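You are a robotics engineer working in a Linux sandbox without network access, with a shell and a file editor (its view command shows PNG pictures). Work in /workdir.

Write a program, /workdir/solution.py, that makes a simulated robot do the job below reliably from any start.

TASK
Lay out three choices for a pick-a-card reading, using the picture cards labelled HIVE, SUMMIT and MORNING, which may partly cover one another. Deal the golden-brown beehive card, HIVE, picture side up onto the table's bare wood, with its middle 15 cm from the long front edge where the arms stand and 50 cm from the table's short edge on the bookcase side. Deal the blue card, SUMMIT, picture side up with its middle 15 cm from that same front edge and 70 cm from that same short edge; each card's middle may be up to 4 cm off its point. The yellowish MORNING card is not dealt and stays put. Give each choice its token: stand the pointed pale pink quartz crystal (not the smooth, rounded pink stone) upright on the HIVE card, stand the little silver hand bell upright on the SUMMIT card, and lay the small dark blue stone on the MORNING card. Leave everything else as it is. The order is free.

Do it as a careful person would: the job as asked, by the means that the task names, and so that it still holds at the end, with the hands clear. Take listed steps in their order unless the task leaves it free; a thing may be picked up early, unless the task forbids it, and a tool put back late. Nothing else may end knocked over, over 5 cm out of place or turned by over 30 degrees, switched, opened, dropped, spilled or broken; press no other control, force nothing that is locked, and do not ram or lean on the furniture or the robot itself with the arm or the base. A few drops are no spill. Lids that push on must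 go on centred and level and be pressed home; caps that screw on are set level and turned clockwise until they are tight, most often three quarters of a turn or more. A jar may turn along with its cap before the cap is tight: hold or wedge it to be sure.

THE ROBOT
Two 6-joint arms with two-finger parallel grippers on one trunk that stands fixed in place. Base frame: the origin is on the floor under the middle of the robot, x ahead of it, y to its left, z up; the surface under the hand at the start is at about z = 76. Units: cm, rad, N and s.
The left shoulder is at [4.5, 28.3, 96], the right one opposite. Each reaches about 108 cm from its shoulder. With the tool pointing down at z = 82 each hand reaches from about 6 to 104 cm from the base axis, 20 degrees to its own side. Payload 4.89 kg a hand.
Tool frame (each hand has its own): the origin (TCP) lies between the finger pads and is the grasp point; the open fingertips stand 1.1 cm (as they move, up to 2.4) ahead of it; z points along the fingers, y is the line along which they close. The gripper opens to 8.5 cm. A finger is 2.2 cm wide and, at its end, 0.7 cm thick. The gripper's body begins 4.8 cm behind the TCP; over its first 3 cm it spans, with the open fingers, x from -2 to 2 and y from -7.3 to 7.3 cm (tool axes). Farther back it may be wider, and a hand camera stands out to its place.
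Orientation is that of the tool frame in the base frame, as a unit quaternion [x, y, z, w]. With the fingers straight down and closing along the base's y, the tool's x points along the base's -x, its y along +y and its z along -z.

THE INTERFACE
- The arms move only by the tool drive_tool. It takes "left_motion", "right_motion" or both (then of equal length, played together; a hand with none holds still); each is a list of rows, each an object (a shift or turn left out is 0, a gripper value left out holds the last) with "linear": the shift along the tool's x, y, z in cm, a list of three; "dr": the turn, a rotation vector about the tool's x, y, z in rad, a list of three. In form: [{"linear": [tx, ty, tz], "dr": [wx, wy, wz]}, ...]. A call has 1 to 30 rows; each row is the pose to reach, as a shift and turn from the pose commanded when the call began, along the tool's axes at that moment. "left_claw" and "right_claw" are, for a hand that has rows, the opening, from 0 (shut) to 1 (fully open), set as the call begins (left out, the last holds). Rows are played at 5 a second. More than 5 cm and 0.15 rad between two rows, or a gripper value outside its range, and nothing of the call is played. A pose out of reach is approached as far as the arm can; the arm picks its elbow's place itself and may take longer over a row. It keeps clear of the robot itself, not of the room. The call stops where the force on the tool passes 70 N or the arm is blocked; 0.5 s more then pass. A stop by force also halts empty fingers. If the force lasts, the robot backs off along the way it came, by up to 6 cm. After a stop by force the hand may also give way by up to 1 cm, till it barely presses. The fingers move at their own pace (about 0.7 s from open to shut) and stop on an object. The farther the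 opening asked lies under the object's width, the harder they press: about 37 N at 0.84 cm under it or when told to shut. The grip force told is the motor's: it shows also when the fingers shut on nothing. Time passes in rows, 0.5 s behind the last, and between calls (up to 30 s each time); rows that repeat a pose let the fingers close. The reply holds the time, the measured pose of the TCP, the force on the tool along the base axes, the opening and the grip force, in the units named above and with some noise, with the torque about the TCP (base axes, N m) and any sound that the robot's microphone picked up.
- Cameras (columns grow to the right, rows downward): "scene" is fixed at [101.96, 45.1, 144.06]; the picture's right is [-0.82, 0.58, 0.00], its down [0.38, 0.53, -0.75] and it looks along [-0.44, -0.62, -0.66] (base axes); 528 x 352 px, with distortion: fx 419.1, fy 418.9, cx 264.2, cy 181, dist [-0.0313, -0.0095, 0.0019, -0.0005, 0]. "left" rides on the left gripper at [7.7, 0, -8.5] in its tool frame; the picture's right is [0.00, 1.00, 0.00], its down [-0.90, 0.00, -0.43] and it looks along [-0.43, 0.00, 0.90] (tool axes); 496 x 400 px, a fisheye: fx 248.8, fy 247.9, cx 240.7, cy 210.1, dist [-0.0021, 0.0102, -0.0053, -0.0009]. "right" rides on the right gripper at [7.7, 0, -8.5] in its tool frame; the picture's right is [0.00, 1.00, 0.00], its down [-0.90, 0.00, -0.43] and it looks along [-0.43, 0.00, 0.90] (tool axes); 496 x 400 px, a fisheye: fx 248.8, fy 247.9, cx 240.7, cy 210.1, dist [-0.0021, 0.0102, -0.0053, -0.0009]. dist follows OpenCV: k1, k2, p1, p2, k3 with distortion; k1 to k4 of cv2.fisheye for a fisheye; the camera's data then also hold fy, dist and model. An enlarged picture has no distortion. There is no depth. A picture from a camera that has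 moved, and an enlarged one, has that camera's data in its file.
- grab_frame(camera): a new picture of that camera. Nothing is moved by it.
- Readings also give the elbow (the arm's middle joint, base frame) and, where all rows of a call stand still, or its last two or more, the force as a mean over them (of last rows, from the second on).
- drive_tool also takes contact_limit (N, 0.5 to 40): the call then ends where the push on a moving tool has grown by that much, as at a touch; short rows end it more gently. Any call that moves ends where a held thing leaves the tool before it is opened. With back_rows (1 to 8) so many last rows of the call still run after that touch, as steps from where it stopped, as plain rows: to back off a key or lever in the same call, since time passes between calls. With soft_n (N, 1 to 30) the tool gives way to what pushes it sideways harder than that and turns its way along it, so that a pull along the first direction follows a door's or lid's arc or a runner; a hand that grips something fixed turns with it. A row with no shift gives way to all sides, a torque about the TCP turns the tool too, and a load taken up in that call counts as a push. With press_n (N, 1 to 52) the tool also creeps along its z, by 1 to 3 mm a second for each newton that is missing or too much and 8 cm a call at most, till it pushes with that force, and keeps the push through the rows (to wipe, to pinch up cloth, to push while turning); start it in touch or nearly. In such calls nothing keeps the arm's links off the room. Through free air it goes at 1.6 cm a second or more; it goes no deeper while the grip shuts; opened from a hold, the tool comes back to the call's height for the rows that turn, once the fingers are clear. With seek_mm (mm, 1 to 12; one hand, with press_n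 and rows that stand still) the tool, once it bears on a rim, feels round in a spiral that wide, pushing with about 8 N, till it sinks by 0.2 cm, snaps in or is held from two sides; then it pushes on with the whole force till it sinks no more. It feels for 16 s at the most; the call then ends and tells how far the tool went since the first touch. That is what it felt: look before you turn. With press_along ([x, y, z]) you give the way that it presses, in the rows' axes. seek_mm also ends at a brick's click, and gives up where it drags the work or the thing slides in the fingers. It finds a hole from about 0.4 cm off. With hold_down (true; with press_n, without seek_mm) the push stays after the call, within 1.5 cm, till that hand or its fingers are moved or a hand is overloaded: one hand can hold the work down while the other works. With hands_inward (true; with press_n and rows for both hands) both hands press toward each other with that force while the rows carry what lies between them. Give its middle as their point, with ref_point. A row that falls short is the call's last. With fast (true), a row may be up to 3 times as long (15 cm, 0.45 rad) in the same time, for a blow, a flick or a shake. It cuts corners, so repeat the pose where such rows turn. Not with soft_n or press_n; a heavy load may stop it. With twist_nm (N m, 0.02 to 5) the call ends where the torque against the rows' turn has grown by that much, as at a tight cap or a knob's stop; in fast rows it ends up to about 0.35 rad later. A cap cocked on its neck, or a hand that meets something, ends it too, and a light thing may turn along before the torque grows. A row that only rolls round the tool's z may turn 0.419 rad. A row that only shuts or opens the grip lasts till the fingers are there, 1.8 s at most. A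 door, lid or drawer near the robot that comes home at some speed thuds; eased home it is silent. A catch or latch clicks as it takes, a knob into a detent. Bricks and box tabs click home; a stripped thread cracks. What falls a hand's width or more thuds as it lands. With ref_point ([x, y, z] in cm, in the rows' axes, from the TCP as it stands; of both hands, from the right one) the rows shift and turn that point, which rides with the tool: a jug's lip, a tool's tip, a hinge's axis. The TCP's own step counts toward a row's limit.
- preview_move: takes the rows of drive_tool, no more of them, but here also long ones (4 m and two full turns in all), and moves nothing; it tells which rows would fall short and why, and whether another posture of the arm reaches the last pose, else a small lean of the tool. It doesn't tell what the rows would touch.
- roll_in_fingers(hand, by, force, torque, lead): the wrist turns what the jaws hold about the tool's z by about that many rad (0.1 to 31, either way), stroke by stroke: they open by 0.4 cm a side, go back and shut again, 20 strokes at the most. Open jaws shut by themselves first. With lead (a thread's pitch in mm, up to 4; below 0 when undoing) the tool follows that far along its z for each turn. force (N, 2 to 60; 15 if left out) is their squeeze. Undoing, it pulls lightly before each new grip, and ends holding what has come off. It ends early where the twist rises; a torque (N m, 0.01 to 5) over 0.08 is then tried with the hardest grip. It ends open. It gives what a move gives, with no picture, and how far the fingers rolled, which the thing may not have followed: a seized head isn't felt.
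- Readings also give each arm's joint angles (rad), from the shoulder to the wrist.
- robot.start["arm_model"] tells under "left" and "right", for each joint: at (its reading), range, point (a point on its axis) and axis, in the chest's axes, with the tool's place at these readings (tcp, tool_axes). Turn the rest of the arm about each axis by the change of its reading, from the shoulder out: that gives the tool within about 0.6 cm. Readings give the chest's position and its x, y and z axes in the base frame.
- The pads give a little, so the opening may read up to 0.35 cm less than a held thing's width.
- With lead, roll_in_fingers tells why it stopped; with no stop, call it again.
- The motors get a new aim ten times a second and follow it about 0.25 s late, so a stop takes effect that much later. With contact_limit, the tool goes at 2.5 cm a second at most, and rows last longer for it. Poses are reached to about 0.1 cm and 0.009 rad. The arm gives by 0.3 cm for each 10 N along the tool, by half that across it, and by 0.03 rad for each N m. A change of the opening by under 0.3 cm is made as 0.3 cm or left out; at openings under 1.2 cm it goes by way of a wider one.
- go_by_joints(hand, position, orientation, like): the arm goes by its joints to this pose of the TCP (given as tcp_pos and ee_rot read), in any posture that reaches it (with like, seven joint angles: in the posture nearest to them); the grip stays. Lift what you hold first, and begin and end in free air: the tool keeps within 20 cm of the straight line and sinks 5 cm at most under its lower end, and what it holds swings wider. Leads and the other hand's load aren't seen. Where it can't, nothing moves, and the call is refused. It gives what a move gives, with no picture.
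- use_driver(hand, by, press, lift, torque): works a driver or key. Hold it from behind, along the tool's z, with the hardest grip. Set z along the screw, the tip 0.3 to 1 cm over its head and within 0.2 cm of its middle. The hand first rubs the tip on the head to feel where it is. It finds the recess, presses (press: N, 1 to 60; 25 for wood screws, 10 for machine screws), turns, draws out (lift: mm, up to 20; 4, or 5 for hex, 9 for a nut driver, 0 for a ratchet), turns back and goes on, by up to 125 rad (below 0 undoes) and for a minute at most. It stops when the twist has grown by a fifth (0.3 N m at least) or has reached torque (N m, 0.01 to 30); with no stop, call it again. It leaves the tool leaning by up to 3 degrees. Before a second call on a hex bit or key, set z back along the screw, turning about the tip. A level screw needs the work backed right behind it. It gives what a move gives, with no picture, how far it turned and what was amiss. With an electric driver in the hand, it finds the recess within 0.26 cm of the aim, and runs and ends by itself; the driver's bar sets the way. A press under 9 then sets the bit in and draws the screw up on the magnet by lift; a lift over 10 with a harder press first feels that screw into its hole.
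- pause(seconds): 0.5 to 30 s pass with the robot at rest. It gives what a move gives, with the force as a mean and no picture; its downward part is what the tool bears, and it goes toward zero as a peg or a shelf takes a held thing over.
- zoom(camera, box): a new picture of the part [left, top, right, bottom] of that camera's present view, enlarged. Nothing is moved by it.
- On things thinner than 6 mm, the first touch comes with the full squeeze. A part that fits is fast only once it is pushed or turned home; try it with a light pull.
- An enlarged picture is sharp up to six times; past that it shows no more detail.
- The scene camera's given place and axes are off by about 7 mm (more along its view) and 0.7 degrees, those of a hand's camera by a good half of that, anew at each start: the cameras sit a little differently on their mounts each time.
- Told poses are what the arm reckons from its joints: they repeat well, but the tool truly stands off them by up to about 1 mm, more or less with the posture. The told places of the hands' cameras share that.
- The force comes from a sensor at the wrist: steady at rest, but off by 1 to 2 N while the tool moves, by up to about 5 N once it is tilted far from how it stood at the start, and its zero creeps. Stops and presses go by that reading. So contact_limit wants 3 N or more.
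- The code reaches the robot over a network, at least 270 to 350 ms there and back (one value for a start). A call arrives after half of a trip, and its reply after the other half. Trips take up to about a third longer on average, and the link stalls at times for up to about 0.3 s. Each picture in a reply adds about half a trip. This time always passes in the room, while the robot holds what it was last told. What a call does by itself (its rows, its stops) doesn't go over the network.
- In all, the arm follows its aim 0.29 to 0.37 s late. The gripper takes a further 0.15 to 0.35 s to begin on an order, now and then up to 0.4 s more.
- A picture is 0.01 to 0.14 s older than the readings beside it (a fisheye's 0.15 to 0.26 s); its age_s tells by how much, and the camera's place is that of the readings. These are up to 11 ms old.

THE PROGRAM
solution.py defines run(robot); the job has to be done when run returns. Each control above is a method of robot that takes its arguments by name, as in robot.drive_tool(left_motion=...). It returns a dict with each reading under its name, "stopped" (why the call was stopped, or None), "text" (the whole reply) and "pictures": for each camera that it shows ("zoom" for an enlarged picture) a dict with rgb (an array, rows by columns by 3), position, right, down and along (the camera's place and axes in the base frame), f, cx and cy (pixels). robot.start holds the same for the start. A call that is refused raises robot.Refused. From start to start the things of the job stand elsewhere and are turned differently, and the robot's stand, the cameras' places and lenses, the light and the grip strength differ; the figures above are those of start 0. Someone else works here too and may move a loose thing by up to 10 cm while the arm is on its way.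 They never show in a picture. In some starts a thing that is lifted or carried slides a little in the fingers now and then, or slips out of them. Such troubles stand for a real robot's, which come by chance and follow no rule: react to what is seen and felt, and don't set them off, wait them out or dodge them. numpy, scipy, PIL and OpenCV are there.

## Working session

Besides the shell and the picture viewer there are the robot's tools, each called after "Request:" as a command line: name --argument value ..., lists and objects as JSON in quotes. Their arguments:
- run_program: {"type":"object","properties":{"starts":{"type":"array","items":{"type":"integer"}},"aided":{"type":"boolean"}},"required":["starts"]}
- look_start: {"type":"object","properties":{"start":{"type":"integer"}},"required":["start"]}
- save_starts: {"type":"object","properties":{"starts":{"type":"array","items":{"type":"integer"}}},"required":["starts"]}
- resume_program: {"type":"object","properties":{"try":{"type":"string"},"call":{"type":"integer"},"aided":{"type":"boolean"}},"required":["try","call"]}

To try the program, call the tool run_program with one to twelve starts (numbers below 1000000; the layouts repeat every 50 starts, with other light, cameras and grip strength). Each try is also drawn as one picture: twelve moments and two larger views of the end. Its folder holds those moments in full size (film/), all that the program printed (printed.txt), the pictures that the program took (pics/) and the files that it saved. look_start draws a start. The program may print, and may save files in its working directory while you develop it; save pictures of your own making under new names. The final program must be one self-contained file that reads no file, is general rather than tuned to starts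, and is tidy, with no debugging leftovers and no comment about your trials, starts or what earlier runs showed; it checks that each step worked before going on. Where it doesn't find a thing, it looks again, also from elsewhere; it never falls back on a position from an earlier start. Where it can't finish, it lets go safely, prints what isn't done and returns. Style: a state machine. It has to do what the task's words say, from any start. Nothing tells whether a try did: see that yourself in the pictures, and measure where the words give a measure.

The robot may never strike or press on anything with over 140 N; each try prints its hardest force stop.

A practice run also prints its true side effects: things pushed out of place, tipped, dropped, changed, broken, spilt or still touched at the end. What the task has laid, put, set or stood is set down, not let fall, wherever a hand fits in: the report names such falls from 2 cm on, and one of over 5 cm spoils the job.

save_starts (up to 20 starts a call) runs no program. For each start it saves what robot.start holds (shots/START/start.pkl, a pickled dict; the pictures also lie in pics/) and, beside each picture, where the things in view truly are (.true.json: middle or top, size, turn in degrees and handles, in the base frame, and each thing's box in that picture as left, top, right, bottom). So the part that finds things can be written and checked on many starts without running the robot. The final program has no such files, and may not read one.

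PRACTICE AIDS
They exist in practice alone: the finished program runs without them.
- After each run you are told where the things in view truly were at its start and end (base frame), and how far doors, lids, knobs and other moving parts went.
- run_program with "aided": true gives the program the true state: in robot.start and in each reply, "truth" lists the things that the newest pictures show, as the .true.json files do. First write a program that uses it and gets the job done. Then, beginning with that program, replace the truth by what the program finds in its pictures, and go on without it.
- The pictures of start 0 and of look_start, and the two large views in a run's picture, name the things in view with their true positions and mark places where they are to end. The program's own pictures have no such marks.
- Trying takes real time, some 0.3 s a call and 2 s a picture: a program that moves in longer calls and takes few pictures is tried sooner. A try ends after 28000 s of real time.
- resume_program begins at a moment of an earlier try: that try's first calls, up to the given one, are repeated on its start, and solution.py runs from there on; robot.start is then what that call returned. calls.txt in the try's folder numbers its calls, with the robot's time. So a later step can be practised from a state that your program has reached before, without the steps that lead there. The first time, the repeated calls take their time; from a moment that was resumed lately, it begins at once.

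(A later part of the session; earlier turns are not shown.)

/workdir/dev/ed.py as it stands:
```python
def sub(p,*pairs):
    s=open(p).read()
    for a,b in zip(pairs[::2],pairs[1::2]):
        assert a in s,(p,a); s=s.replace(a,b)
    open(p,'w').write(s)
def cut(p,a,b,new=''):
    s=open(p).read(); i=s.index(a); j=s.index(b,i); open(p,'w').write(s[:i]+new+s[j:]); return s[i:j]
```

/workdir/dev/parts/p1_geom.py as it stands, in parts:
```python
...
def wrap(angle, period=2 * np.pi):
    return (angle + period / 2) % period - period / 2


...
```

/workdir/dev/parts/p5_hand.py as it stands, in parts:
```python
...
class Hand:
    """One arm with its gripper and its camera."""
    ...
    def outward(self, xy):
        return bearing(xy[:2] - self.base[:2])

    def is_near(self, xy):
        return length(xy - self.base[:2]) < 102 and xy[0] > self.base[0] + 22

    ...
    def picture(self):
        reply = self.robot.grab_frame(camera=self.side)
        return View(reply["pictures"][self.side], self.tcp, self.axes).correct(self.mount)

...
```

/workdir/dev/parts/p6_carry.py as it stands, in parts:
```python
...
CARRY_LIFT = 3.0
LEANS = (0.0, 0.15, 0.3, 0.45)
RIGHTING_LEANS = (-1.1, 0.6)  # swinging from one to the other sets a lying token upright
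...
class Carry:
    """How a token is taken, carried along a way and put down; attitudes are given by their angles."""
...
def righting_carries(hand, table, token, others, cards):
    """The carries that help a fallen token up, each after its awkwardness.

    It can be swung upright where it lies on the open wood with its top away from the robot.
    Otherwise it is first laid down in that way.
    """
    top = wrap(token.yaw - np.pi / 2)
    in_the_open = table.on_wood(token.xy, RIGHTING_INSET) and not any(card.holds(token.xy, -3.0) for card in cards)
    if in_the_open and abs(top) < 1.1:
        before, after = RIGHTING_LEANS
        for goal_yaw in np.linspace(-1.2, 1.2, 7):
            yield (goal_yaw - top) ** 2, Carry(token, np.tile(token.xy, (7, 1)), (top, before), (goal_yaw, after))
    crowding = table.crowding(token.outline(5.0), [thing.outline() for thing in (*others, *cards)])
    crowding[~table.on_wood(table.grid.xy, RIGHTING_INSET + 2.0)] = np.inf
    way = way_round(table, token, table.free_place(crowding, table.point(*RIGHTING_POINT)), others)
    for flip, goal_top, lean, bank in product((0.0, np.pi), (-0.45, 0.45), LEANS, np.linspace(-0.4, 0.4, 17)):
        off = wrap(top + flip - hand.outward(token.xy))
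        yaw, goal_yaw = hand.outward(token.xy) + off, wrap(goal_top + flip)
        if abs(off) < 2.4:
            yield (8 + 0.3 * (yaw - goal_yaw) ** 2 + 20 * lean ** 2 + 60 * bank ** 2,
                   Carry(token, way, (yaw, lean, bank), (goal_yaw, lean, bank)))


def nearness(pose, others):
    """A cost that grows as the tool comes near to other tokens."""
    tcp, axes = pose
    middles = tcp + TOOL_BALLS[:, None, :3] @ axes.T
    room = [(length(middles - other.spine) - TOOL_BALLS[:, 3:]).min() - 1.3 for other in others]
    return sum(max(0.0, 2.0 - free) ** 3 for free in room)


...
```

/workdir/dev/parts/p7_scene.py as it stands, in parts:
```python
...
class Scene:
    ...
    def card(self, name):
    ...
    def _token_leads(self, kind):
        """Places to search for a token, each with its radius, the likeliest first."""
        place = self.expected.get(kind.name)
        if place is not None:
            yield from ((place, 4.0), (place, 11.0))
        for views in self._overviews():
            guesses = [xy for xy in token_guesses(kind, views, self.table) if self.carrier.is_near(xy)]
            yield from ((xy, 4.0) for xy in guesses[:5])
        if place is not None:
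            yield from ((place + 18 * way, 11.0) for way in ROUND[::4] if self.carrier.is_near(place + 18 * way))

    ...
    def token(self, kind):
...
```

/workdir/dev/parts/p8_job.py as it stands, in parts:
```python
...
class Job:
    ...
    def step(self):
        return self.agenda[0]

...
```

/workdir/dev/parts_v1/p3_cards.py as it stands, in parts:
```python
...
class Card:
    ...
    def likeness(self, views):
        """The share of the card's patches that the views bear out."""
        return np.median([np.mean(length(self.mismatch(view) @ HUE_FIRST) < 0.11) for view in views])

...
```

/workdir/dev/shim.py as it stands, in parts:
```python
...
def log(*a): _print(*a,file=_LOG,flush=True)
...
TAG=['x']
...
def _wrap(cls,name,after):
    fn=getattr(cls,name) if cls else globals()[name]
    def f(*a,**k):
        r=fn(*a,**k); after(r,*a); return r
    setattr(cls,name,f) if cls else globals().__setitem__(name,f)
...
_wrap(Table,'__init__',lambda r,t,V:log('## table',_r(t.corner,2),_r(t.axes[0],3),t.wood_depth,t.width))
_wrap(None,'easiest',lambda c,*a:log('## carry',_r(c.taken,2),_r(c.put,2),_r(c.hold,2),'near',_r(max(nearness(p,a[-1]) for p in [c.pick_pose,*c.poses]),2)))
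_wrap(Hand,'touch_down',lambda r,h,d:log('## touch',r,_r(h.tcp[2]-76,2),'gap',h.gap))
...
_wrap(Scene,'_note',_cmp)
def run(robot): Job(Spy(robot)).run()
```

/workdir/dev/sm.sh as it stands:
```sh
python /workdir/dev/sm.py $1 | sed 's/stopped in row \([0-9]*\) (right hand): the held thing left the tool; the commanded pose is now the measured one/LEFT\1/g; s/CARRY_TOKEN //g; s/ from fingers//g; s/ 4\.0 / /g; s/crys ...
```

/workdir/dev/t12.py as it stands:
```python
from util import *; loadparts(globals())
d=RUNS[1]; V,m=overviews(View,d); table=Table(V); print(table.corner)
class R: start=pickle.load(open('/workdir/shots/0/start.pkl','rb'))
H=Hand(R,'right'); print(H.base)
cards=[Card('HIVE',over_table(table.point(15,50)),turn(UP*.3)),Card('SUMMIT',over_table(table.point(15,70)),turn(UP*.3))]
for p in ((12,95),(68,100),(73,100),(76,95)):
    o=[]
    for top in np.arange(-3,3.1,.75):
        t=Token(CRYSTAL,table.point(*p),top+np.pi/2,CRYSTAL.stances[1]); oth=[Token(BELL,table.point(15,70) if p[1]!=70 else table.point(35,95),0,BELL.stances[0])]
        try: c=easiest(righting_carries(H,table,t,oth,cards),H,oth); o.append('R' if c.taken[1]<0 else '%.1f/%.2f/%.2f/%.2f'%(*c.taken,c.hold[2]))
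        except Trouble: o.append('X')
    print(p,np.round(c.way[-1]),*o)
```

```bash
cd /workdir; dev/sm.sh 018 700; grep -h '## carry' runs/018*/log.txt | grep -E 'carry \[[^,]*,[^,]*,[^,]*\] \[' | sed 's/## carry //; s/, /,/g; s/ near.*//' | awk '{print $1,$3}' | paste -sd' ' | cut -c1-900
```

```text
start13 err 1.03 stone0.8 crystal0.61 bell0.5 card0.86 hHI0.74 hSU0.94 hst0.82 hbe0.47 hcr0.14 :: t2.75|t2.76|g2.53|t3.15|t2.68|t2.69|g1.8|  166 r 478.4 [70.85,-13.41,82.95] gap 0.35 25.8 LEFT15|!hand bell did not arrive (stopped in row 15 (right hand): held thing left tool; commanded pose is now measured one)|t6.98|g1.85|t3.87|!PICK_TOKEN crystal is not where it was|[105.6,-31.2] up 0.11|[100.8,-26.9] up 11.0 0.88|g1.87|t2.98|g1.91|
|!DROP [106.3,-28.0] 107 @245|[104.0,-34.7] up 0.11|[105.3,-27.8] L 11.0 0.74|[105.3,-27.8] L 0.67|g2.68|t3.01|[51.9,-24.8] L 0.60|g2.6|t2.6|g1.96|  306 r 895.5 [49.36,-18.12,81.86] gap 0.0 22.0 LEFT7|!crystal slipped|g1.96|t4.5|!OK 0 0.1|g1.85|
|!DROP [104.2,-36.1] 0 @343|[104.4,-34.9] L 0.07|[104.2,-36.0] up 11.0 0.51|g1.87|  368 r 1074.5 [77.53,-18.3,82.6] gap 0.0 23.9 LEFT27|!hand bell slipped|[79.7,-17.5] L 0.04|[82.1,-21.4] up 11.0 0.48|g1.85|t3.91|!OK 0 0.2|g1.91|  412 r 1203.8 [56.61,15.84,81.92] gap 0.0 23.9 LEFT5|
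|!DROP [55.1,18.8] 0 @416|[96.7,-31.5] up 0.16|[103.2,-21.1] L 11.0 0.01|[105.7,-31.2] up 0.11|[104.8,-52.8] L 0.22|[98.3,-63.0] up -0.02|[91.3,-30.9] up -0.27|[90.0,-44.1] up 0.26|[91.3,-30.9] up -0.26|[104.8,-52.8] L 0.22|[98.4,-63.2] LN -0.03|[95.2,-3.6] up 0.18|[90.0,-44.1] up 0.26|[83.6,-9.6] up 11.0 0.24|[90.0,-38.4] up 11.0 0.17|[89.8,-39.9] up 11.0 0.37|[89.8,-39.9] up 0.33|!CHECK crystal was not found|!FAIL 0 0.9|g1.85|
|!DROP [104.3,-33.7] 0 @549|g1.87|t3.93|!OK 0 0.4|g1.85|
|!DROP [103.5,-36.3] 0 @584|[106.1,-35.3] L 0.03|[103.6,-36.2] up 11.0 0.52|g1.85|  609 r 1738.8 [79.04,-17.97,83.02] gap 0.33 25.2 LEFT28|!hand bell did not arrive (stopped in row 28 (right hand): held thing left tool; commanded pose is now measured one)|t7.01|g1.87|  627 r 1785.7 [74.39,-14.83,82.86] gap 0.33 25.1 LEFT6|!hand bell did not arrive (stopped in row 6 (right hand): held thing left tool; commanded pose is now measured one)|t6.86|g1.8|t3.9|!OK 0 0.3|!Not done: put crystal on HIVE card.
start52 err 0.94 stone0.82 crystal0.65 bell0.49 card0.84 hHI0.8 hSU0.91 hst0.82 hbe0.49 hcr0.54 :: t2.73|t3.23|g2.44|t3.01|t2.73|t2.74|g1.88|t3.94|g2.04|t2.92|g2.0|
|!DROP [100.5,-23.9] 99 @206|[96.7,-31.6] up 0.12|[101.1,-24.6] L 11.0 0.54|[101.1,-24.6] L 0.66|g2.48|t3.41|[52.4,-25.3] L 0.61|g2.6|t2.61|g1.96|t2.94|!OK 0 0.1|g1.88|
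|!DROP [103.4,-29.0] 0 @288|g1.88|t3.76|!OK 0 0.2|g1.92|
|!DROP [103.2,-26.1] 0 @322|g1.96|t2.99|!OK 0 0.0|g1.88|
|!DROP [102.9,-25.5] 0 @357|[104.6,-26.7] up 0.10|[103.1,-25.5] up 11.0 0.49|g1.92|t3.74|!OK 0 0.0|g1.96|
|!DROP [106.4,-29.2] 99 @403|[99.6,-24.5] up 0.13|[106.2,-28.3] L 11.0 0.79|[106.2,-28.3] L 0.85|!PICK_TOKEN token cannot be gripped where it is|!PICK_TOKEN token cannot be gripped where it is|!PICK_TOKEN token cannot be gripped where it is|!PICK_TOKEN token cannot be gripped where it is|!PICK_TOKEN token cannot be gripped where it is|!PICK_TOKEN token cannot be gripped where it is|!PICK_TOKEN token cannot be gripped where it is|!FAIL 99 70.7|g1.92|
|!DROP [99.0,-28.8] 0 @432|g1.8|t3.91|!OK 0 0.2|!Not done: put crystal on HIVE card.
[1.19,0.45] [0.4,0.0,2.08] [0.27,0.3] [0.0,0.0,1.8] [0.41,0.3] [0.0,0.0,1.8] [-0.05,0.3] [0.2,0.0,1.8] [-0.14,0.3] [0.2,0.0,1.8] [0.75,0.3] [0.2,0.0,1.8] [-0.36,0.45,0.1] [0.4,0.0,2.04] [-0.35,-1.1] [-0.4,0.0,1.96] [1.56,0.3] [0.2,0.0,1.8] [1.33,0.3] [0.2,0.0,1.8] [0.71,0.3] [0.0,0.0,1.8] [0.06,0.45] [0.0,0.0,1.8] [0.27,0.3] [0.0,0.0,1.8] [1.05,0.3] [0.2,0.0,1.8] [0.71,0.45] [0.0,0.0,1.8] [0.08,0.45] [0.0,0.0,1.8] [0.71,0.3] [0.0,0.0,1.8] [0.06,0.3] [0.0,0.0,1.8] [0.32,0.3] [0.0,0.0,1.8] [0.38,0.3] [0.0,0.0,1.8] [0.26,0.45] [0.4,0.0,2.08] [0.26,0.3] [0.0,0.0,1.8] [0.9,0.45] [0.4,0.0,1.8] [1.05,0.3] [0.2,0.0,1.8] [-1.04,0.15,0.25] [0.1,0.0,2.28] [0.61,-1.1] [-0.4,0.0,1.96] [-0.86,0.3] [0.2,0.0,1.8] [0.7,0.3] [0.0,0.0,1.8] [0.13,0.45] [0.0,0.0,1.8] [0.75,0.45] [0.4,0.0,1.8] [0.16,0.45] [0.4,0.0,1.8] [0.7,0.45] [0.0,0.0,1.8] [0.17,0.45] [0.0,0.0,1.8] [0.9,0.3] [0.2,0.0,1.8] [0.7,0.3] [0.0,0
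```

```bash
cd /workdir && grep -B5 -A2 'touch True 4.5 ' runs/018_start13/log.txt | cut -c1-200; grep -h -B1 '## touch' runs/01[468]*/log.txt | grep -E '^ +[0-9]+ r' | sed 's/.*F \[//; s/\].*//' | awk -F, '{printf "%.0f ", $3}'
```

```text
## grip 1.96 2.92
  321 r 936.9 [50.95, -21.85, 81.82] F [0.4, -0.5, -0.3] gap 1.28 30.0 
  322 r 944.0 [47.66, 7.55, 81.84] F [-0.1, -0.9, -0.3] gap 1.28 29.8 
  323 r 947.8 [55.01, 19.35, 81.78] F [0.0, -1.1, 0.4] gap 1.28 30.0 
  324 r 951.7 [55.06, 19.37, 80.5] F [-0.2, -0.5, 1.7] gap 1.28 29.4 stopped in row 15 (right hand): the force on the tool changed by as much as was asked; the commanded pose now 
## touch True 4.5 gap 1.28
  325 r 953.3 [55.02, 19.35, 80.56] F [-0.1, -0.6, 0.2] gap 1.28 29.8 
  326 r 956.1 [55.02, 19.35, 80.56] F [-0.1, -0.9, 0.4] gap 4.75 0.0 
1 0 1 2 0 1 1 0 1 2 0 3 1 1 1 1 1 2 3 1 1 0 2 1 1 1 1 -0 2 1 1 2 1 0 2 0 2 1 2 1 2 2 2 2 2 1 2 1 1 2 0 1 1 1 1 1 0 0 1 1 0 1 1 0 0 0 0 -0 0 -1 -0 -1 -1 -0 -0 -1 -0 -1 1 0 0 1 1 0 1 0 0 1 0 2 2 1 1 1 1 0 1 1 -0 2 1 0 1 1 1 2 1 2 1 1 1 0 1 1 1 
```

```bash
cd /workdir/dev && python - <<'EOF'
from ed import *
C='parts/p6_carry.py'
sub(C,'LEANS = (0.0, 0.15, 0.3, 0.45)','LEANS = (0.0, 0.15, 0.3, 0.45, 0.6)')
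cut(C,'    for flip, goal_top, lean, bank in','def nearness','''    for flip, askew, goal_top in product((0.0, np.pi), (0.0, -0.4, 0.4), (-0.45, 0.45)):
        off = wrap(top + flip + askew - hand.outward(token.xy))
        yaw, goal_yaw = hand.outward(token.xy) + off, wrap(goal_top + flip)
        for lean, bank in product(LEANS, np.linspace(-0.35, 0.35, 15)) if abs(off) < 2.4 else ():
            yield (6 + 0.3 * (yaw - goal_yaw) ** 2 + 20 * lean ** 2 + 60 * bank ** 2 + 30 * askew ** 2,
                   Carry(token, way, (yaw, lean, bank), (goal_yaw, lean, bank)))


''')
sub('parts/p5_hand.py','< 102 and','< 106 and')
sub('parts/p7_scene.py','''            yield from ((place, 4.0), (place, 11.0))
''','''            yield from ((place, 4.0), (place, 11.0), (self.tokens[kind].xy, 11.0))
''')
sub('t12.py',"((12,95),(68,100),(73,100),(76,95))","((73,100),(76,95),(78,100))")
sub('shim.py',"def run(robot)","""_td=Hand.touch_down
def _td2(h,d):
    if h.side=='left': TAG[0]='low'; v=h.picture(); log('## hoverlow lo%s %.2f'%(JOB[0].step.card[0],JOB[0].scene.cards[JOB[0].step.card].likeness([v]))); TAG[0]='hover'
    return _td(h,d)
Hand.touch_down=_td2
JOB=[]; _wrap(Job,'__init__',lambda r,j,rb:JOB.append(j))
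def run(robot)""")
EOF
time python t12.py; ./build.sh dev/shim.py
```

```text
[30.25 69.75]
[  5.98 -41.97  96.  ]
(73, 100) [ 42. -25.] 0.1/0.45/0.00/1.88 0.9/0.30/-0.15/2.12 -1.5/0.00/0.30/2.28 -0.8/0.30/0.15/2.12 -0.0/0.30/0.10/2.04 0.7/0.30/-0.15/2.12 1.5/0.30/-0.25/2.32 -0.9/0.30/0.20/2.20 -0.1/0.30/0.10/2.04
(76, 95) [ 42. -25.] 0.1/0.60/0.00/1.88 0.9/0.60/-0.10/2.12 1.2/0.45/-0.30/2.52 -0.3/0.60/0.00/1.88 -0.0/0.60/0.00/1.88 0.8/0.45/-0.20/2.28 1.1/0.45/-0.30/2.52 -0.9/0.45/0.30/2.52 -0.1/0.45/0.20/2.28
(78, 100) [ 42. -25.] 0.1/0.60/0.00/1.88 0.9/0.60/-0.20/2.36 1.2/0.60/-0.35/2.72 X -0.0/0.60/0.00/1.88 0.7/0.60/-0.15/2.24 1.1/0.45/-0.35/2.64 -0.9/0.60/0.30/2.60 -0.1/0.60/0.00/1.88
1329 solution.py
real	0m7.850s
user	0m7.444s
sys	0m0.577s
```

Request:
run_program --starts '[4,5,6,8,11,12]'

```text
start 4: the program ran to its end; ended at 689 s after 250 calls; force stops 0; side effects: none; picture: runs/019_start4/film.png
truly, at the start (base frame, cm): hive card middle [79.6, 13.1, 76.8], its own corners [[71.4, 15.7, 77.1], [74.2, 6.5, 76.3], [87.8, 10.5, 76.4], [85.0, 19.8, 77.1]], 100% lying open; bare table edge top [43.5, 5.0, 76.0], turned -90.0 degrees; summit card middle [80.9, 12.3, 76.6], its own corners [[74.9, 18.5, 77.2], [77.3, 4.5, 76.1], [86.9, 6.2, 76.1], [84.4, 20.1, 77.1]], 100% lying open; quartz crystal middle [72.4, -14.4, 77.5], turned 6.0 degrees; hand bell middle [65.3, -15.5, 78.8], turned -95.0 degrees; blue stone middle [45.0, -34.8, 76.8], turned 34.0 degrees; morning card middle [82.0, 10.1, 76.1], its own corners [[74.1, 13.6, 76.0], [75.9, 4.0, 76.1], [89.8, 6.6, 76.0], [88.1, 16.1, 76.0]], 100% lying open; trust card middle [67.0, -37.6, 76.9], its own corners [[59.8, -32.9, 76.8], [60.0, -42.6, 76.8], [74.2,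 -42.3, 76.9], [74.0, -32.6, 76.9]], 100% lying open; moss card middle [67.0, -37.5, 76.8], its own corners [[59.8, -32.8, 76.8], [60.0, -42.5, 76.8], [74.2, -42.2, 76.8], [74.0, -32.5, 76.8]], 100% lying open; orchard card middle [67.0, -37.5, 76.7], its own corners [[59.8, -32.8, 76.7], [60.0, -42.5, 76.7], [74.2, -42.2, 76.7], [74.0, -32.5, 76.7]], 100% lying open; nest card middle [67.0, -37.5, 76.5], its own corners [[59.8, -32.8, 76.5], [60.0, -42.5, 76.5], [74.2, -42.2, 76.5], [74.0, -32.5, 76.5]], 100% lying open; ember card middle [66.9, -37.5, 76.5], its own corners [[59.7, -32.8, 76.4], [59.9, -42.4, 76.4], [74.1, -42.2, 76.5], [73.9, -32.5, 76.4]], 100% lying open; path card middle [67.0, -37.6, 76.3], its own corners [[59.8, -32.9, 76.3], [60.1, -42.6, 76.3], [74.3, -42.2, 76.3], [74.0, -32.5, 76.3]], 100% lying open; lighter trigger middle [80.4, -33.5, 76.9], slid to -0.0 (shut 0.0, open 0.9); frost card middle [67.0, -37.5, 76.3], its own corners [[59.8, -32.7, 76.2], [60.0, -42.4, 76.2], [74.2, -42.2, 76.2], [74.0, -32.5, 76.2]], 100% lying open; candle lighter middle [80.7, -36.3, 76.9], turned -90.0 degrees
truly, at the end (base frame, cm): hive card middle [45.2, 24.9, 76.0], its own corners [[37.0, 27.5, 76.0], [39.9, 18.2, 76.0], [53.5, 22.4, 76.0], [50.6, 31.7, 76.0]], 100% lying open; bare table edge top [43.5, 5.0, 76.0], turned -90.0 degrees; summit card middle [45.2, 4.8, 76.0], its own corners [[38.4, 10.2, 76.0], [42.7, -3.4, 76.0], [51.9, -0.5, 76.0], [47.7, 13.1, 76.0]], 100% lying open; quartz crystal middle [45.4, 25.2, 77.6], turned 59.0 degrees; hand bell middle [45.2, 5.0, 78.8], turned -68.0 degrees; blue stone middle [82.1, 10.4, 76.9], turned 35.0 degrees; morning card middle [82.0, 10.1, 76.0], its own corners [[74.1, 13.6, 76.0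], [75.9, 4.1, 76.1], [89.8, 6.7, 76.0], [88.0, 16.2, 76.0]], 100% lying open; pink stone middle [68.0, 59.9, 77.0], turned -74.0 degrees; renewal card middle [66.9, 59.9, 76.2], its own corners [[60.2, 65.3, 76.1], [59.5, 55.6, 76.1], [73.6, 54.5, 76.1], [74.4, 64.2, 76.1]], 100% lying open; bloom card middle [67.0, 59.9, 76.1], its own corners [[60.3, 65.3, 76.1], [59.6, 55.7, 76.1], [73.7, 54.5, 76.1], [74.5, 64.2, 76.1]], 100% lying open; marbled listen card middle [67.5, -51.5, 76.1], its own corners [[59.9, -47.4, 76.0], [60.9, -57.1, 76.0], [75.1, -55.6, 76.0], [74.0, -45.9, 76.0]], 100% lying open; purple stone middle [67.5, 46.0, 77.0], turned 145.0 degrees; shelter card middle [66.4, 46.1, 76.2], its own corners [[59.0, 50.5, 76.1], [59.6, 40.8, 76.1], [73.8, 41.7, 76.1], [73.2, 51.4, 76.1]], 100% lying open; rain card middle [66.5, 45.9, 76.1], its own corners [[59.1, 50.3, 76.1], [59.7, 40.6, 76.1], [73.9, 41.6, 76.1], [73.2, 51.3, 76.1]], 100% lying open; trust card middle [67.0, -37.6, 76.9], its own corners [[59.8, -32.9, 76.8], [60.0, -42.6, 76.8], [74.2, -42.3, 76.9], [74.0, -32.6, 76.9]], 100% lying open; moss card middle [67.0, -37.5, 76.8], its own corners [[59.8, -32.8, 76.8], [60.0, -42.5, 76.8], [74.2, -42.2, 76.8], [74.0, -32.5, 76.8]], 100% lying open
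truly, parts that move: lighter trigger slides from 0 (shut) to 9 (open) mm: -0 at the start, -0 to -0 on the way, -0 at the end
The reading is laid out.

start 5: the program ran to its end; ended at 689 s after 250 calls; force stops 0; side effects: none; picture: runs/019_start5/film.png
truly, at the start (base frame, cm): hive card middle [79.6, 8.1, 76.8], its own corners [[71.4, 10.7, 77.1], [74.2, 1.5, 76.3], [87.8, 5.5, 76.4], [85.0, 14.8, 77.1]], 100% lying open; bare table edge top [43.5, 0.0, 76.0], turned -90.0 degrees; summit card middle [80.9, 7.3, 76.6], its own corners [[74.9, 13.5, 77.2], [77.3, -0.5, 76.1], [86.9, 1.2, 76.1], [84.4, 15.1, 77.1]], 100% lying open; quartz crystal middle [69.5, -19.8, 77.5], turned 45.0 degrees; hand bell middle [80.0, -10.1, 78.8], turned 162.0 degrees; blue stone middle [39.3, -42.2, 76.8], turned -17.0 degrees; morning card middle [82.0, 5.1, 76.1], its own corners [[74.1, 8.6, 76.0], [75.9, -1.0, 76.1], [89.8, 1.6, 76.0], [88.1, 11.1, 76.0]], 100% lying open; bottle cap middle [85.1, 21.4, 83.5], turned -70.0 degrees; purple stone middle [67.5, 41.0, 77.0], turned 145.0 degrees; rain card middle [66.5, 40.9, 76.1], its own corners [[59.1, 45.3, 76.1], [59.7, 35.6, 76.1], [73.9, 36.6, 76.1], [73.2, 46.3, 76.1]], 100% lying open; shelter card middle [66.4, 41.1, 76.2], its own corners [[59.0, 45.5, 76.1], [59.6, 35.8, 76.1], [73.8, 36.7, 76.1], [73.2, 46.4, 76.1]], 100% lying open; trust card middle [67.0, -42.6, 76.9], its own corners [[59.8, -37.9, 76.8], [60.0, -47.6, 76.8], [74.2, -47.3, 76.9], [74.0, -37.6, 76.9]], 100% lying open; moss card middle [67.0, -42.5, 76.8], its own corners [[59.8, -37.8, 76.8], [60.0, -47.5, 76.8], [74.2, -47.2, 76.8], [74.0, -37.5, 76.8]], 100% lying open; breeze card middle [67.0, -42.5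, 76.8], its own corners [[59.7, -37.9, 76.7], [60.0, -47.6, 76.7], [74.2, -47.2, 76.7], [73.9, -37.5, 76.7]], 100% lying open; jasper chip middle [81.7, 19.7, 76.3], turned -70.0 degrees; orchard card middle [67.0, -42.5, 76.7], its own corners [[59.8, -37.8, 76.7], [60.0, -47.5, 76.7], [74.2, -47.2, 76.7], [74.0, -37.5, 76.7]], 100% lying open
truly, at the end (base frame, cm): hive card middle [45.4, 19.8, 76.0], its own corners [[38.3, 24.6, 76.0], [38.3, 14.9, 76.0], [52.5, 15.1, 76.0], [52.5, 24.7, 76.0]], 100% lying open; bare table edge top [43.5, 0.0, 76.0], turned -90.0 degrees; summit card middle [45.4, 0.1, 76.0], its own corners [[38.2, 4.7, 76.0], [43.7, -8.4, 76.0], [52.6, -4.6, 76.0], [47.1, 8.5, 76.0]], 100% lying open; quartz crystal middle [45.3, 19.8, 77.6], turned 65.0 degrees; hand bell middle [45.3, 0.2, 78.8], turned -171.0 degrees; blue stone middle [81.9, 5.3, 76.9], turned 23.0 degrees; morning card middle [82.0, 5.1, 76.0], its own corners [[74.1, 8.6, 76.0], [75.9, -1.0, 76.1], [89.8, 1.6, 76.0], [88.1, 11.1, 76.0]], 100% lying open; pink stone middle [68.0, 54.9, 77.0], turned -74.0 degrees; renewal card middle [66.9, 54.9, 76.2], its own corners [[60.2, 60.3, 76.1], [59.5, 50.6, 76.1], [73.6, 49.5, 76.1], [74.4, 59.2, 76.1]], 100% lying open; bloom card middle [67.0, 54.9, 76.1], its own corners [[60.3, 60.3, 76.1], [59.5, 50.7, 76.1], [73.7, 49.5, 76.1], [74.5, 59.2, 76.1]], 100% lying open; thaw card middle [67.0, 54.9, 76.0], its own corners [[60.3, 60.4, 76.0], [59.5, 50.7, 76.0], [73.7, 49.5, 76.0], [74.5, 59.2, 76.0]], 100% lying open; marbled listen card middle [67.5, -56.5, 76.1], its own corners [[59.9, -52.4, 76.0], [60.9, -62.1, 76.0], [75.1, -60.6, 76.0], [74.0, -50.9, 76.0]], 100% lying open; trust card middle [67.0, -42.6, 76.9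], its own corners [[59.8, -37.9, 76.8], [60.0, -47.6, 76.8], [74.2, -47.3, 76.9], [74.0, -37.6, 76.9]], 100% lying open; moss card middle [67.0, -42.5, 76.8], its own corners [[59.8, -37.8, 76.8], [60.0, -47.5, 76.8], [74.2, -47.2, 76.8], [74.0, -37.5, 76.8]], 100% lying open; frost card middle [67.0, -42.5, 76.3], its own corners [[59.8, -37.7, 76.2], [60.0, -47.4, 76.2], [74.2, -47.2, 76.2], [74.0, -37.5, 76.2]], 100% lying open; seed card middle [67.0, -42.5, 76.2], its own corners [[59.8, -37.8, 76.2], [60.0, -47.5, 76.2], [74.2, -47.3, 76.2], [74.0, -37.6, 76.2]], 100% lying open
truly, parts that move: lighter trigger slides from 0 (shut) to 9 (open) mm: -0 at the start, -0 to -0 on the way, -0 at the end
The reading is laid out.

start 6: the program ran to its end; ended at 711 s after 263 calls; force stops 0; side effects: none; picture: runs/019_start6/film.png
truly, at the start (base frame, cm): hive card middle [84.6, 3.1, 76.8], its own corners [[76.4, 5.7, 77.1], [79.2, -3.5, 76.3], [92.8, 0.5, 76.4], [90.0, 9.8, 77.1]], 100% lying open; bare table edge top [48.5, -5.0, 76.0], turned -90.0 degrees; summit card middle [85.9, 2.3, 76.6], its own corners [[79.9, 8.5, 77.2], [82.3, -5.5, 76.1], [91.9, -3.8, 76.1], [89.4, 10.1, 77.1]], 100% lying open; quartz crystal middle [89.4, -19.1, 77.5], turned -26.0 degrees; hand bell middle [72.1, -21.8, 78.8], turned -133.0 degrees; blue stone middle [54.7, -13.8, 76.8], turned 134.0 degrees; morning card middle [87.0, 0.1, 76.1], its own corners [[79.1, 3.6, 76.0], [80.9, -6.0, 76.1], [94.8, -3.4, 76.0], [93.1, 6.1, 76.0]], 100% lying open; trust card middle [72.0, -47.6, 76.9], its own corners [[64.8, -42.9, 76.8], [65.0, -52.6, 76.8], [79.2, -52.3, 76.9], [79.0, -42.6, 76.9]], 100% lying open; moss card middle [72.0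, -47.5, 76.8], its own corners [[64.8, -42.8, 76.8], [65.0, -52.5, 76.8], [79.2, -52.2, 76.8], [79.0, -42.5, 76.8]], 100% lying open; ember card middle [71.9, -47.5, 76.5], its own corners [[64.7, -42.8, 76.4], [64.9, -52.5, 76.4], [79.1, -52.2, 76.5], [78.9, -42.5, 76.4]], 100% lying open; frost card middle [72.0, -47.5, 76.3], its own corners [[64.8, -42.7, 76.2], [65.0, -52.4, 76.2], [79.2, -52.2, 76.2], [79.0, -42.5, 76.2]], 100% lying open; purple stone middle [72.5, 36.0, 77.0], turned 145.0 degrees; shelter card middle [71.4, 36.1, 76.2], its own corners [[64.0, 40.5, 76.1], [64.6, 30.8, 76.1], [78.8, 31.7, 76.1], [78.2, 41.4, 76.1]], 100% lying open; rain card middle [71.5, 35.9, 76.1], its own corners [[64.1, 40.3, 76.1], [64.7, 30.6, 76.1], [78.9, 31.6, 76.1], [78.2, 41.3, 76.1]], 100% lying open; marbled begin card middle [71.4, -9.1, 76.1], its own corners [[65.5, -2.9, 76.0], [63.4, -12.4, 76.0], [77.3, -15.4, 76.0], [79.3, -5.9, 76.1]], 100% lying open; lighter trigger middle [85.4, -43.5, 76.9], slid to -0.0 (shut 0.0, open 0.9)
truly, at the end (base frame, cm): hive card middle [50.2, 14.9, 76.0], its own corners [[42.4, 18.6, 76.0], [43.9, 9.0, 76.0], [57.9, 11.1, 76.0], [56.5, 20.7, 76.0]], 100% lying open; bare table edge top [48.5, -5.0, 76.0], turned -90.0 degrees; summit card middle [50.3, -5.0, 76.0], its own corners [[44.0, 0.8, 76.0], [47.2, -13.0, 76.0], [56.7, -10.8, 76.0], [53.4, 3.0, 76.0]], 100% lying open; quartz crystal middle [50.1, 15.0, 77.6], turned 45.0 degrees; hand bell middle [50.4, -4.9, 78.8], turned -109.0 degrees; blue stone middle [87.0, 0.2, 76.9], turned -166.0 degrees; morning card middle [87.0, 0.1, 76.0], its own corners [[79.1, 3.6, 76.0], [80.9, -6.0, 76.1], [94.8, -3.4, 76.0], [93.1, 6.1, 76.0]], 100% lying open; marbled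 listen card middle [72.5, -61.5, 76.1], its own corners [[64.9, -57.4, 76.0], [65.9, -67.1, 76.0], [80.1, -65.6, 76.0], [79.0, -56.0, 76.0]], 100% lying open; trust card middle [72.0, -47.6, 76.9], its own corners [[64.8, -42.9, 76.8], [65.0, -52.6, 76.8], [79.2, -52.3, 76.9], [79.0, -42.6, 76.9]], 100% lying open; moss card middle [72.0, -47.5, 76.8], its own corners [[64.8, -42.8, 76.8], [65.0, -52.5, 76.8], [79.2, -52.2, 76.8], [79.0, -42.5, 76.8]], 100% lying open; renewal card middle [71.9, 49.9, 76.2], its own corners [[65.2, 55.3, 76.1], [64.5, 45.6, 76.1], [78.6, 44.5, 76.1], [79.4, 54.2, 76.1]], 100% lying open; bloom card middle [72.0, 49.9, 76.1], its own corners [[65.3, 55.3, 76.1], [64.5, 45.7, 76.1], [78.7, 44.5, 76.1], [79.5, 54.2, 76.1]], 100% lying open; pink stone middle [73.0, 49.9, 77.0], turned -74.0 degrees; thaw card middle [72.0, 49.9, 76.0], its own corners [[65.3, 55.4, 76.0], [64.5, 45.7, 76.0], [78.7, 44.5, 76.0], [79.5, 54.2, 76.0]], 100% lying open
truly, parts that move: lighter trigger slides from 0 (shut) to 9 (open) mm: -0 at the start, -0 to -0 on the way, -0 at the end
PICK_TOKEN: the quartz crystal is not where it was
The reading is laid out.

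start 8: the program ran to its end; ended at 716 s after 266 calls; force stops 0; side effects: none; picture: runs/019_start8/film.png
truly, at the start (base frame, cm): hive card middle [84.6, 8.1, 76.8], its own corners [[76.4, 10.7, 77.1], [79.2, 1.5, 76.3], [92.8, 5.5, 76.4], [90.0, 14.8, 77.1]], 100% lying open; bare table edge top [48.5, 0.0, 76.0], turned -90.0 degrees; summit card middle [85.9, 7.3, 76.6], its own corners [[79.9, 13.5, 77.2], [82.3, -0.5, 76.1], [91.9, 1.2, 76.1], [89.4, 15.1, 77.1]], 100% lying open; quartz crystal middle [90.4, -34.7, 77.5], turned 79.0 degrees; hand bell middle [72.2, -14.2, 78.8], turned -159.0 degrees; blue stone middle [53.0, -11.0, 76.8], turned -53.0 degrees; morning card middle [87.0, 5.1, 76.1], its own corners [[79.1, 8.6, 76.0], [80.9, -1.0, 76.1], [94.8, 1.6, 76.0], [93.1, 11.1, 76.0]], 100% lying open; purple stone middle [72.5, 41.0, 77.0], turned 145.0 degrees; shelter card middle [71.4, 41.1, 76.2], its own corners [[64.0, 45.5, 76.1], [64.6, 35.8, 76.1], [78.8, 36.7, 76.1], [78.2, 46.4, 76.1]], 100% lying open; rain card middle [71.5, 40.9, 76.1], its own corners [[64.1, 45.3, 76.1], [64.7, 35.6, 76.1], [78.9, 36.6, 76.1], [78.2, 46.3, 76.1]], 100% lying open; bottle cap middle [90.1, 21.4, 83.5], turned -70.0 degrees; white tealight middle [87.5, 33.0, 76.7], turned -90.0 degrees; trust card middle [72.0, -42.6, 76.9], its own corners [[64.8, -37.9, 76.8], [65.0, -47.6, 76.8], [79.2, -47.3, 76.9], [79.0, -37.6, 76.9]], 100% lying open; moss card middle [72.0, -42.5, 76.8], its own corners [[64.8, -37.8, 76.8], [65.0, -47.5, 76.8], [79.2, -47.2, 76.8], [79.0, -37.5, 76.8]], 100% lying open; breeze card middle [72.0, -42.5, 76.8], its own corners [[64.7, -37.9, 76.7], [65.0, -47.6, 76.7], [79.2, -47.2, 76.7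], [78.9, -37.5, 76.7]], 100% lying open; mint oil bottle middle [90.1, 21.4, 80.0], turned -70.0 degrees
truly, at the end (base frame, cm): hive card middle [51.0, 19.2, 76.0], its own corners [[43.7, 23.7, 76.0], [44.1, 14.0, 76.0], [58.3, 14.7, 76.0], [57.8, 24.4, 76.0]], 100% lying open; bare table edge top [48.5, 0.0, 76.0], turned -90.0 degrees; summit card middle [50.3, -0.3, 76.0], its own corners [[44.5, 6.0, 76.0], [46.6, -8.0, 76.0], [56.2, -6.6, 76.0], [54.1, 7.5, 76.0]], 100% lying open; quartz crystal middle [50.3, 19.6, 77.6], turned 72.0 degrees; hand bell middle [50.2, -0.4, 78.8], turned -97.0 degrees; blue stone middle [86.9, 4.7, 76.9], turned 8.0 degrees; morning card middle [86.9, 5.2, 76.0], its own corners [[79.0, 8.6, 76.0], [80.8, -0.9, 76.1], [94.8, 1.7, 76.0], [93.0, 11.2, 76.0]], 100% lying open; renewal card middle [71.9, 54.9, 76.2], its own corners [[65.2, 60.3, 76.1], [64.5, 50.6, 76.1], [78.6, 49.5, 76.1], [79.4, 59.2, 76.1]], 100% lying open; bloom card middle [72.0, 54.9, 76.1], its own corners [[65.3, 60.3, 76.1], [64.5, 50.7, 76.1], [78.7, 49.5, 76.1], [79.5, 59.2, 76.1]], 100% lying open; pink stone middle [73.0, 54.9, 77.0], turned -74.0 degrees; thaw card middle [72.0, 54.9, 76.0], its own corners [[65.3, 60.4, 76.0], [64.5, 50.7, 76.0], [78.7, 49.5, 76.0], [79.5, 59.2, 76.0]], 100% lying open; marbled listen card middle [72.5, -56.5, 76.1], its own corners [[64.9, -52.4, 76.0], [65.9, -62.1, 76.0], [80.1, -60.6, 76.0], [79.0, -51.0, 76.0]], 100% lying open; trust card middle [72.0, -42.6, 76.9], its own corners [[64.8, -37.9, 76.8], [65.0, -47.6, 76.8], [79.2, -47.3, 76.9], [79.0, -37.6, 76.9]], 100% lying open; moss card middle [72.0, -42.5, 76.8], its own corners [[64.8, -37.8, 76.8], [65.0, -47.5, 76.8], [79.2, -47.2, 76.8],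 [79.0, -37.5, 76.8]], 100% lying open; shelter card middle [71.4, 41.1, 76.2], its own corners [[64.0, 45.5, 76.1], [64.6, 35.8, 76.1], [78.8, 36.7, 76.1], [78.2, 46.4, 76.1]], 100% lying open; purple stone middle [72.5, 41.0, 77.0], turned 145.0 degrees
truly, parts that move: lighter trigger slides from 0 (shut) to 9 (open) mm: -0 at the start, -0 to -0 on the way, -0 at the end
CARRY_TOKEN: the hand bell did not arrive (stopped in row 16 (right hand): the held thing left the tool; the commanded pose is now the measured one)
The reading is laid out.

start 11: the program ran to its end; ended at 741 s after 270 calls; force stops 0; side effects: none; picture: runs/019_start11/film.png
truly, at the start (base frame, cm): hive card middle [84.6, 13.1, 76.8], its own corners [[76.4, 15.7, 77.1], [79.2, 6.5, 76.3], [92.8, 10.5, 76.4], [90.0, 19.8, 77.1]], 100% lying open; bare table edge top [48.5, 5.0, 76.0], turned -90.0 degrees; summit card middle [85.9, 12.3, 76.6], its own corners [[79.9, 18.5, 77.2], [82.3, 4.5, 76.1], [91.9, 6.2, 76.1], [89.4, 20.1, 77.1]], 100% lying open; quartz crystal middle [93.2, -28.9, 77.5], turned 15.0 degrees; hand bell middle [83.8, -12.1, 78.8], turned 150.0 degrees; blue stone middle [37.5, 6.2, 76.8], turned 45.0 degrees; morning card middle [87.0, 10.1, 76.1], its own corners [[79.1, 13.6, 76.0], [80.9, 4.0, 76.1], [94.8, 6.6, 76.0], [93.1, 16.1, 76.0]], 100% lying open; marbled begin card middle [71.4, 0.9, 76.1], its own corners [[65.5, 7.1, 76.0], [63.4, -2.4, 76.0], [77.3, -5.4, 76.0], [79.3, 4.1, 76.1]], 100% lying open; purple stone middle [72.5, 46.0, 77.0], turned 145.0 degrees; rain card middle [71.5, 45.9, 76.1], its own corners [[64.1, 50.3, 76.1], [64.7, 40.6, 76.1], [78.9, 41.6, 76.1], [78.2, 51.3, 76.1]], 100% lying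 open; shelter card middle [71.4, 46.1, 76.2], its own corners [[64.0, 50.5, 76.1], [64.6, 40.8, 76.1], [78.8, 41.7, 76.1], [78.2, 51.4, 76.1]], 100% lying open; marbled breathe card middle [74.4, 2.3, 76.0], its own corners [[66.7, 6.1, 76.0], [68.1, -3.5, 76.0], [82.1, -1.5, 76.0], [80.7, 8.1, 76.0]], 100% lying open; trust card middle [72.0, -37.6, 76.9], its own corners [[64.8, -32.9, 76.8], [65.0, -42.6, 76.8], [79.2, -42.3, 76.9], [79.0, -32.6, 76.9]], 100% lying open; moss card middle [72.0, -37.5, 76.8], its own corners [[64.8, -32.8, 76.8], [65.0, -42.5, 76.8], [79.2, -42.2, 76.8], [79.0, -32.5, 76.8]], 100% lying open; ember card middle [71.9, -37.5, 76.5], its own corners [[64.7, -32.8, 76.4], [64.9, -42.5, 76.4], [79.1, -42.2, 76.5], [78.9, -32.5, 76.4]], 100% lying open; frost card middle [72.0, -37.5, 76.3], its own corners [[64.8, -32.7, 76.2], [65.0, -42.4, 76.2], [79.2, -42.2, 76.2], [79.0, -32.5, 76.2]], 100% lying open
truly, at the end (base frame, cm): hive card middle [50.3, 24.7, 76.0], its own corners [[42.6, 28.5, 76.0], [43.9, 18.9, 76.0], [58.0, 20.9, 76.0], [56.6, 30.5, 76.0]], 100% lying open; bare table edge top [48.5, 5.0, 76.0], turned -90.0 degrees; summit card middle [50.3, 4.7, 76.0], its own corners [[44.2, 10.7, 76.0], [46.8, -3.2, 76.0], [56.4, -1.4, 76.0], [53.7, 12.6, 76.0]], 100% lying open; quartz crystal middle [50.2, 24.6, 77.6], turned 62.0 degrees; hand bell middle [50.4, 4.9, 78.8], turned 176.0 degrees; blue stone middle [86.7, 9.8, 76.9], turned 24.0 degrees; morning card middle [86.8, 10.3, 76.0], its own corners [[78.9, 13.7, 76.0], [80.8, 4.2, 76.1], [94.7, 7.0, 76.0], [92.8, 16.5, 76.0]], 100% lying open; renewal card middle [71.9, 59.9, 76.2], its own corners [[65.2, 65.3, 76.1], [64.5, 55.6, 76.1], [78.6, 54.5, 76.1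], [79.4, 64.2, 76.1]], 100% lying open; bloom card middle [72.0, 59.9, 76.1], its own corners [[65.3, 65.3, 76.1], [64.6, 55.7, 76.1], [78.7, 54.5, 76.1], [79.5, 64.2, 76.1]], 100% lying open; pink stone middle [73.0, 59.9, 77.0], turned -74.0 degrees; marbled listen card middle [72.5, -51.5, 76.1], its own corners [[64.9, -47.4, 76.0], [65.9, -57.1, 76.0], [80.1, -55.6, 76.0], [79.0, -46.0, 76.0]], 100% lying open; shelter card middle [71.4, 46.1, 76.2], its own corners [[64.0, 50.5, 76.1], [64.6, 40.8, 76.1], [78.8, 41.7, 76.1], [78.2, 51.4, 76.1]], 100% lying open; purple stone middle [72.5, 46.0, 77.0], turned 145.0 degrees; rain card middle [71.5, 45.9, 76.1], its own corners [[64.1, 50.3, 76.1], [64.7, 40.6, 76.1], [78.9, 41.6, 76.1], [78.2, 51.3, 76.1]], 100% lying open
truly, parts that move: lighter trigger slides from 0 (shut) to 9 (open) mm: -0 at the start, -0 to -0 on the way, -0 at the end; card box lid turns from 0 (shut) to 105 (open) degrees: -0 at the start, -0 to -0 on the way, -0 at the end
CARRY_TOKEN: the quartz crystal slipped from the fingers
The reading is laid out.

start 12: the program ran to its end; ended at 663 s after 245 calls; force stops 0; side effects: none; picture: runs/019_start12/film.png
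truly, at the start (base frame, cm): hive card middle [79.6, 13.1, 76.8], its own corners [[71.4, 15.7, 77.1], [74.2, 6.5, 76.3], [87.8, 10.5, 76.4], [85.0, 19.8, 77.1]], 100% lying open; bare table edge top [43.5, 5.0, 76.0], turned -90.0 degrees; summit card middle [80.9, 12.3, 76.6], its own corners [[74.9, 18.5, 77.2], [77.3, 4.5, 76.1], [86.9, 6.2, 76.1], [84.4, 20.1, 77.1]], 100% lying open; quartz crystal middle [90.3, -25.5, 77.5], turned 78.0 degrees; hand bell middle [76.8, -10.3, 78.8], turned 62.0 degrees; blue stone middle [49.6, -2.0, 76.8], turned 44.0 degrees; morning card middle [82.0, 10.1, 76.1], its own corners [[74.1, 13.6, 76.0], [75.9, 4.0, 76.1], [89.8, 6.6, 76.0], [88.1, 16.1, 76.0]], 100% lying open; trust card middle [67.0, -37.6, 76.9], its own corners [[59.8, -32.9, 76.8], [60.0, -42.6, 76.8], [74.2, -42.3, 76.9], [74.0, -32.6, 76.9]], 100% lying open; moss card middle [67.0, -37.5, 76.8], its own corners [[59.8, -32.8, 76.8], [60.0, -42.5, 76.8], [74.2, -42.2, 76.8], [74.0, -32.5, 76.8]], 100% lying open; breeze card middle [67.0, -37.5, 76.8], its own corners [[59.7, -32.9, 76.7], [60.0, -42.6, 76.7], [74.2, -42.2, 76.7], [73.9, -32.5, 76.7]], 100% lying open; purple stone middle [67.5, 46.0, 77.0], turned 145.0 degrees; orchard card middle [67.0, -37.5, 76.7], its own corners [[59.8, -32.8, 76.7], [60.0, -42.5, 76.7], [74.2, -42.2, 76.7], [74.0, -32.5, 76.7]], 100% lying open; gate card middle [67.0, -37.5, 76.7], its own corners [[59.9, -32.8, 76.6], [60.0, -42.5, 76.6], [74.2, -42.3, 76.6], [74.1, -32.6, 76.6]], 100% lying open; tide card middle [67.0, -37.5, 76.6], its own corners [[59.8, -32.8, 76.6], [60.0, -42.5, 76.6], [74.2, -42.2, 76.6], [74.0, -32.5, 76.6]], 100% lying open; nest card middle [67.0, -37.5, 76.5], its own corners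 [[59.8, -32.8, 76.5], [60.0, -42.5, 76.5], [74.2, -42.2, 76.5], [74.0, -32.5, 76.5]], 100% lying open; ember card middle [66.9, -37.5, 76.5], its own corners [[59.7, -32.8, 76.4], [59.9, -42.4, 76.4], [74.1, -42.2, 76.5], [73.9, -32.5, 76.4]], 100% lying open
truly, at the end (base frame, cm): hive card middle [45.2, 24.8, 76.0], its own corners [[38.4, 30.0, 76.0], [37.9, 20.3, 76.0], [52.1, 19.7, 76.0], [52.5, 29.4, 76.0]], 100% lying open; bare table edge top [43.5, 5.0, 76.0], turned -90.0 degrees; summit card middle [45.3, 4.8, 76.0], its own corners [[39.2, 10.9, 76.0], [41.8, -3.1, 76.0], [51.3, -1.3, 76.0], [48.7, 12.7, 76.0]], 100% lying open; quartz crystal middle [45.0, 24.7, 77.6], turned 81.0 degrees; hand bell middle [45.2, 4.9, 78.8], turned 87.0 degrees; blue stone middle [81.9, 10.0, 76.9], turned 34.0 degrees; morning card middle [82.0, 10.1, 76.0], its own corners [[74.1, 13.6, 76.0], [75.9, 4.0, 76.1], [89.8, 6.6, 76.0], [88.1, 16.1, 76.0]], 100% lying open; renewal card middle [66.9, 59.9, 76.2], its own corners [[60.2, 65.3, 76.1], [59.5, 55.6, 76.1], [73.6, 54.5, 76.1], [74.4, 64.2, 76.1]], 100% lying open; pink stone middle [68.0, 59.9, 77.0], turned -74.0 degrees; bloom card middle [67.0, 59.9, 76.1], its own corners [[60.3, 65.3, 76.1], [59.6, 55.7, 76.1], [73.7, 54.5, 76.1], [74.5, 64.2, 76.1]], 100% lying open; marbled listen card middle [67.5, -51.5, 76.1], its own corners [[59.9, -47.4, 76.0], [60.9, -57.1, 76.0], [75.1, -55.6, 76.0], [74.0, -45.9, 76.0]], 100% lying open; purple stone middle [67.5, 46.0, 77.0], turned 145.0 degrees; shelter card middle [66.4, 46.1, 76.2], its own corners [[59.0, 50.5, 76.1], [59.6, 40.8, 76.1], [73.8, 41.7, 76.1], [73.2, 51.4, 76.1]], 100% lying open; rain card middle [66.5, 45.9, 76.1], its own corners [[59.1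, 50.3, 76.1], [59.7, 40.6, 76.1], [73.9, 41.6, 76.1], [73.2, 51.3, 76.1]], 100% lying open; trust card middle [67.0, -37.6, 76.9], its own corners [[59.8, -32.9, 76.8], [60.0, -42.6, 76.8], [74.2, -42.3, 76.9], [74.0, -32.6, 76.9]], 100% lying open; moss card middle [67.0, -37.5, 76.8], its own corners [[59.8, -32.8, 76.8], [60.0, -42.5, 76.8], [74.2, -42.2, 76.8], [74.0, -32.5, 76.8]], 100% lying open
truly, parts that move: lighter trigger slides from 0 (shut) to 9 (open) mm: -0 at the start, -0 to -0 on the way, -0 at the end
The reading is laid out.
```

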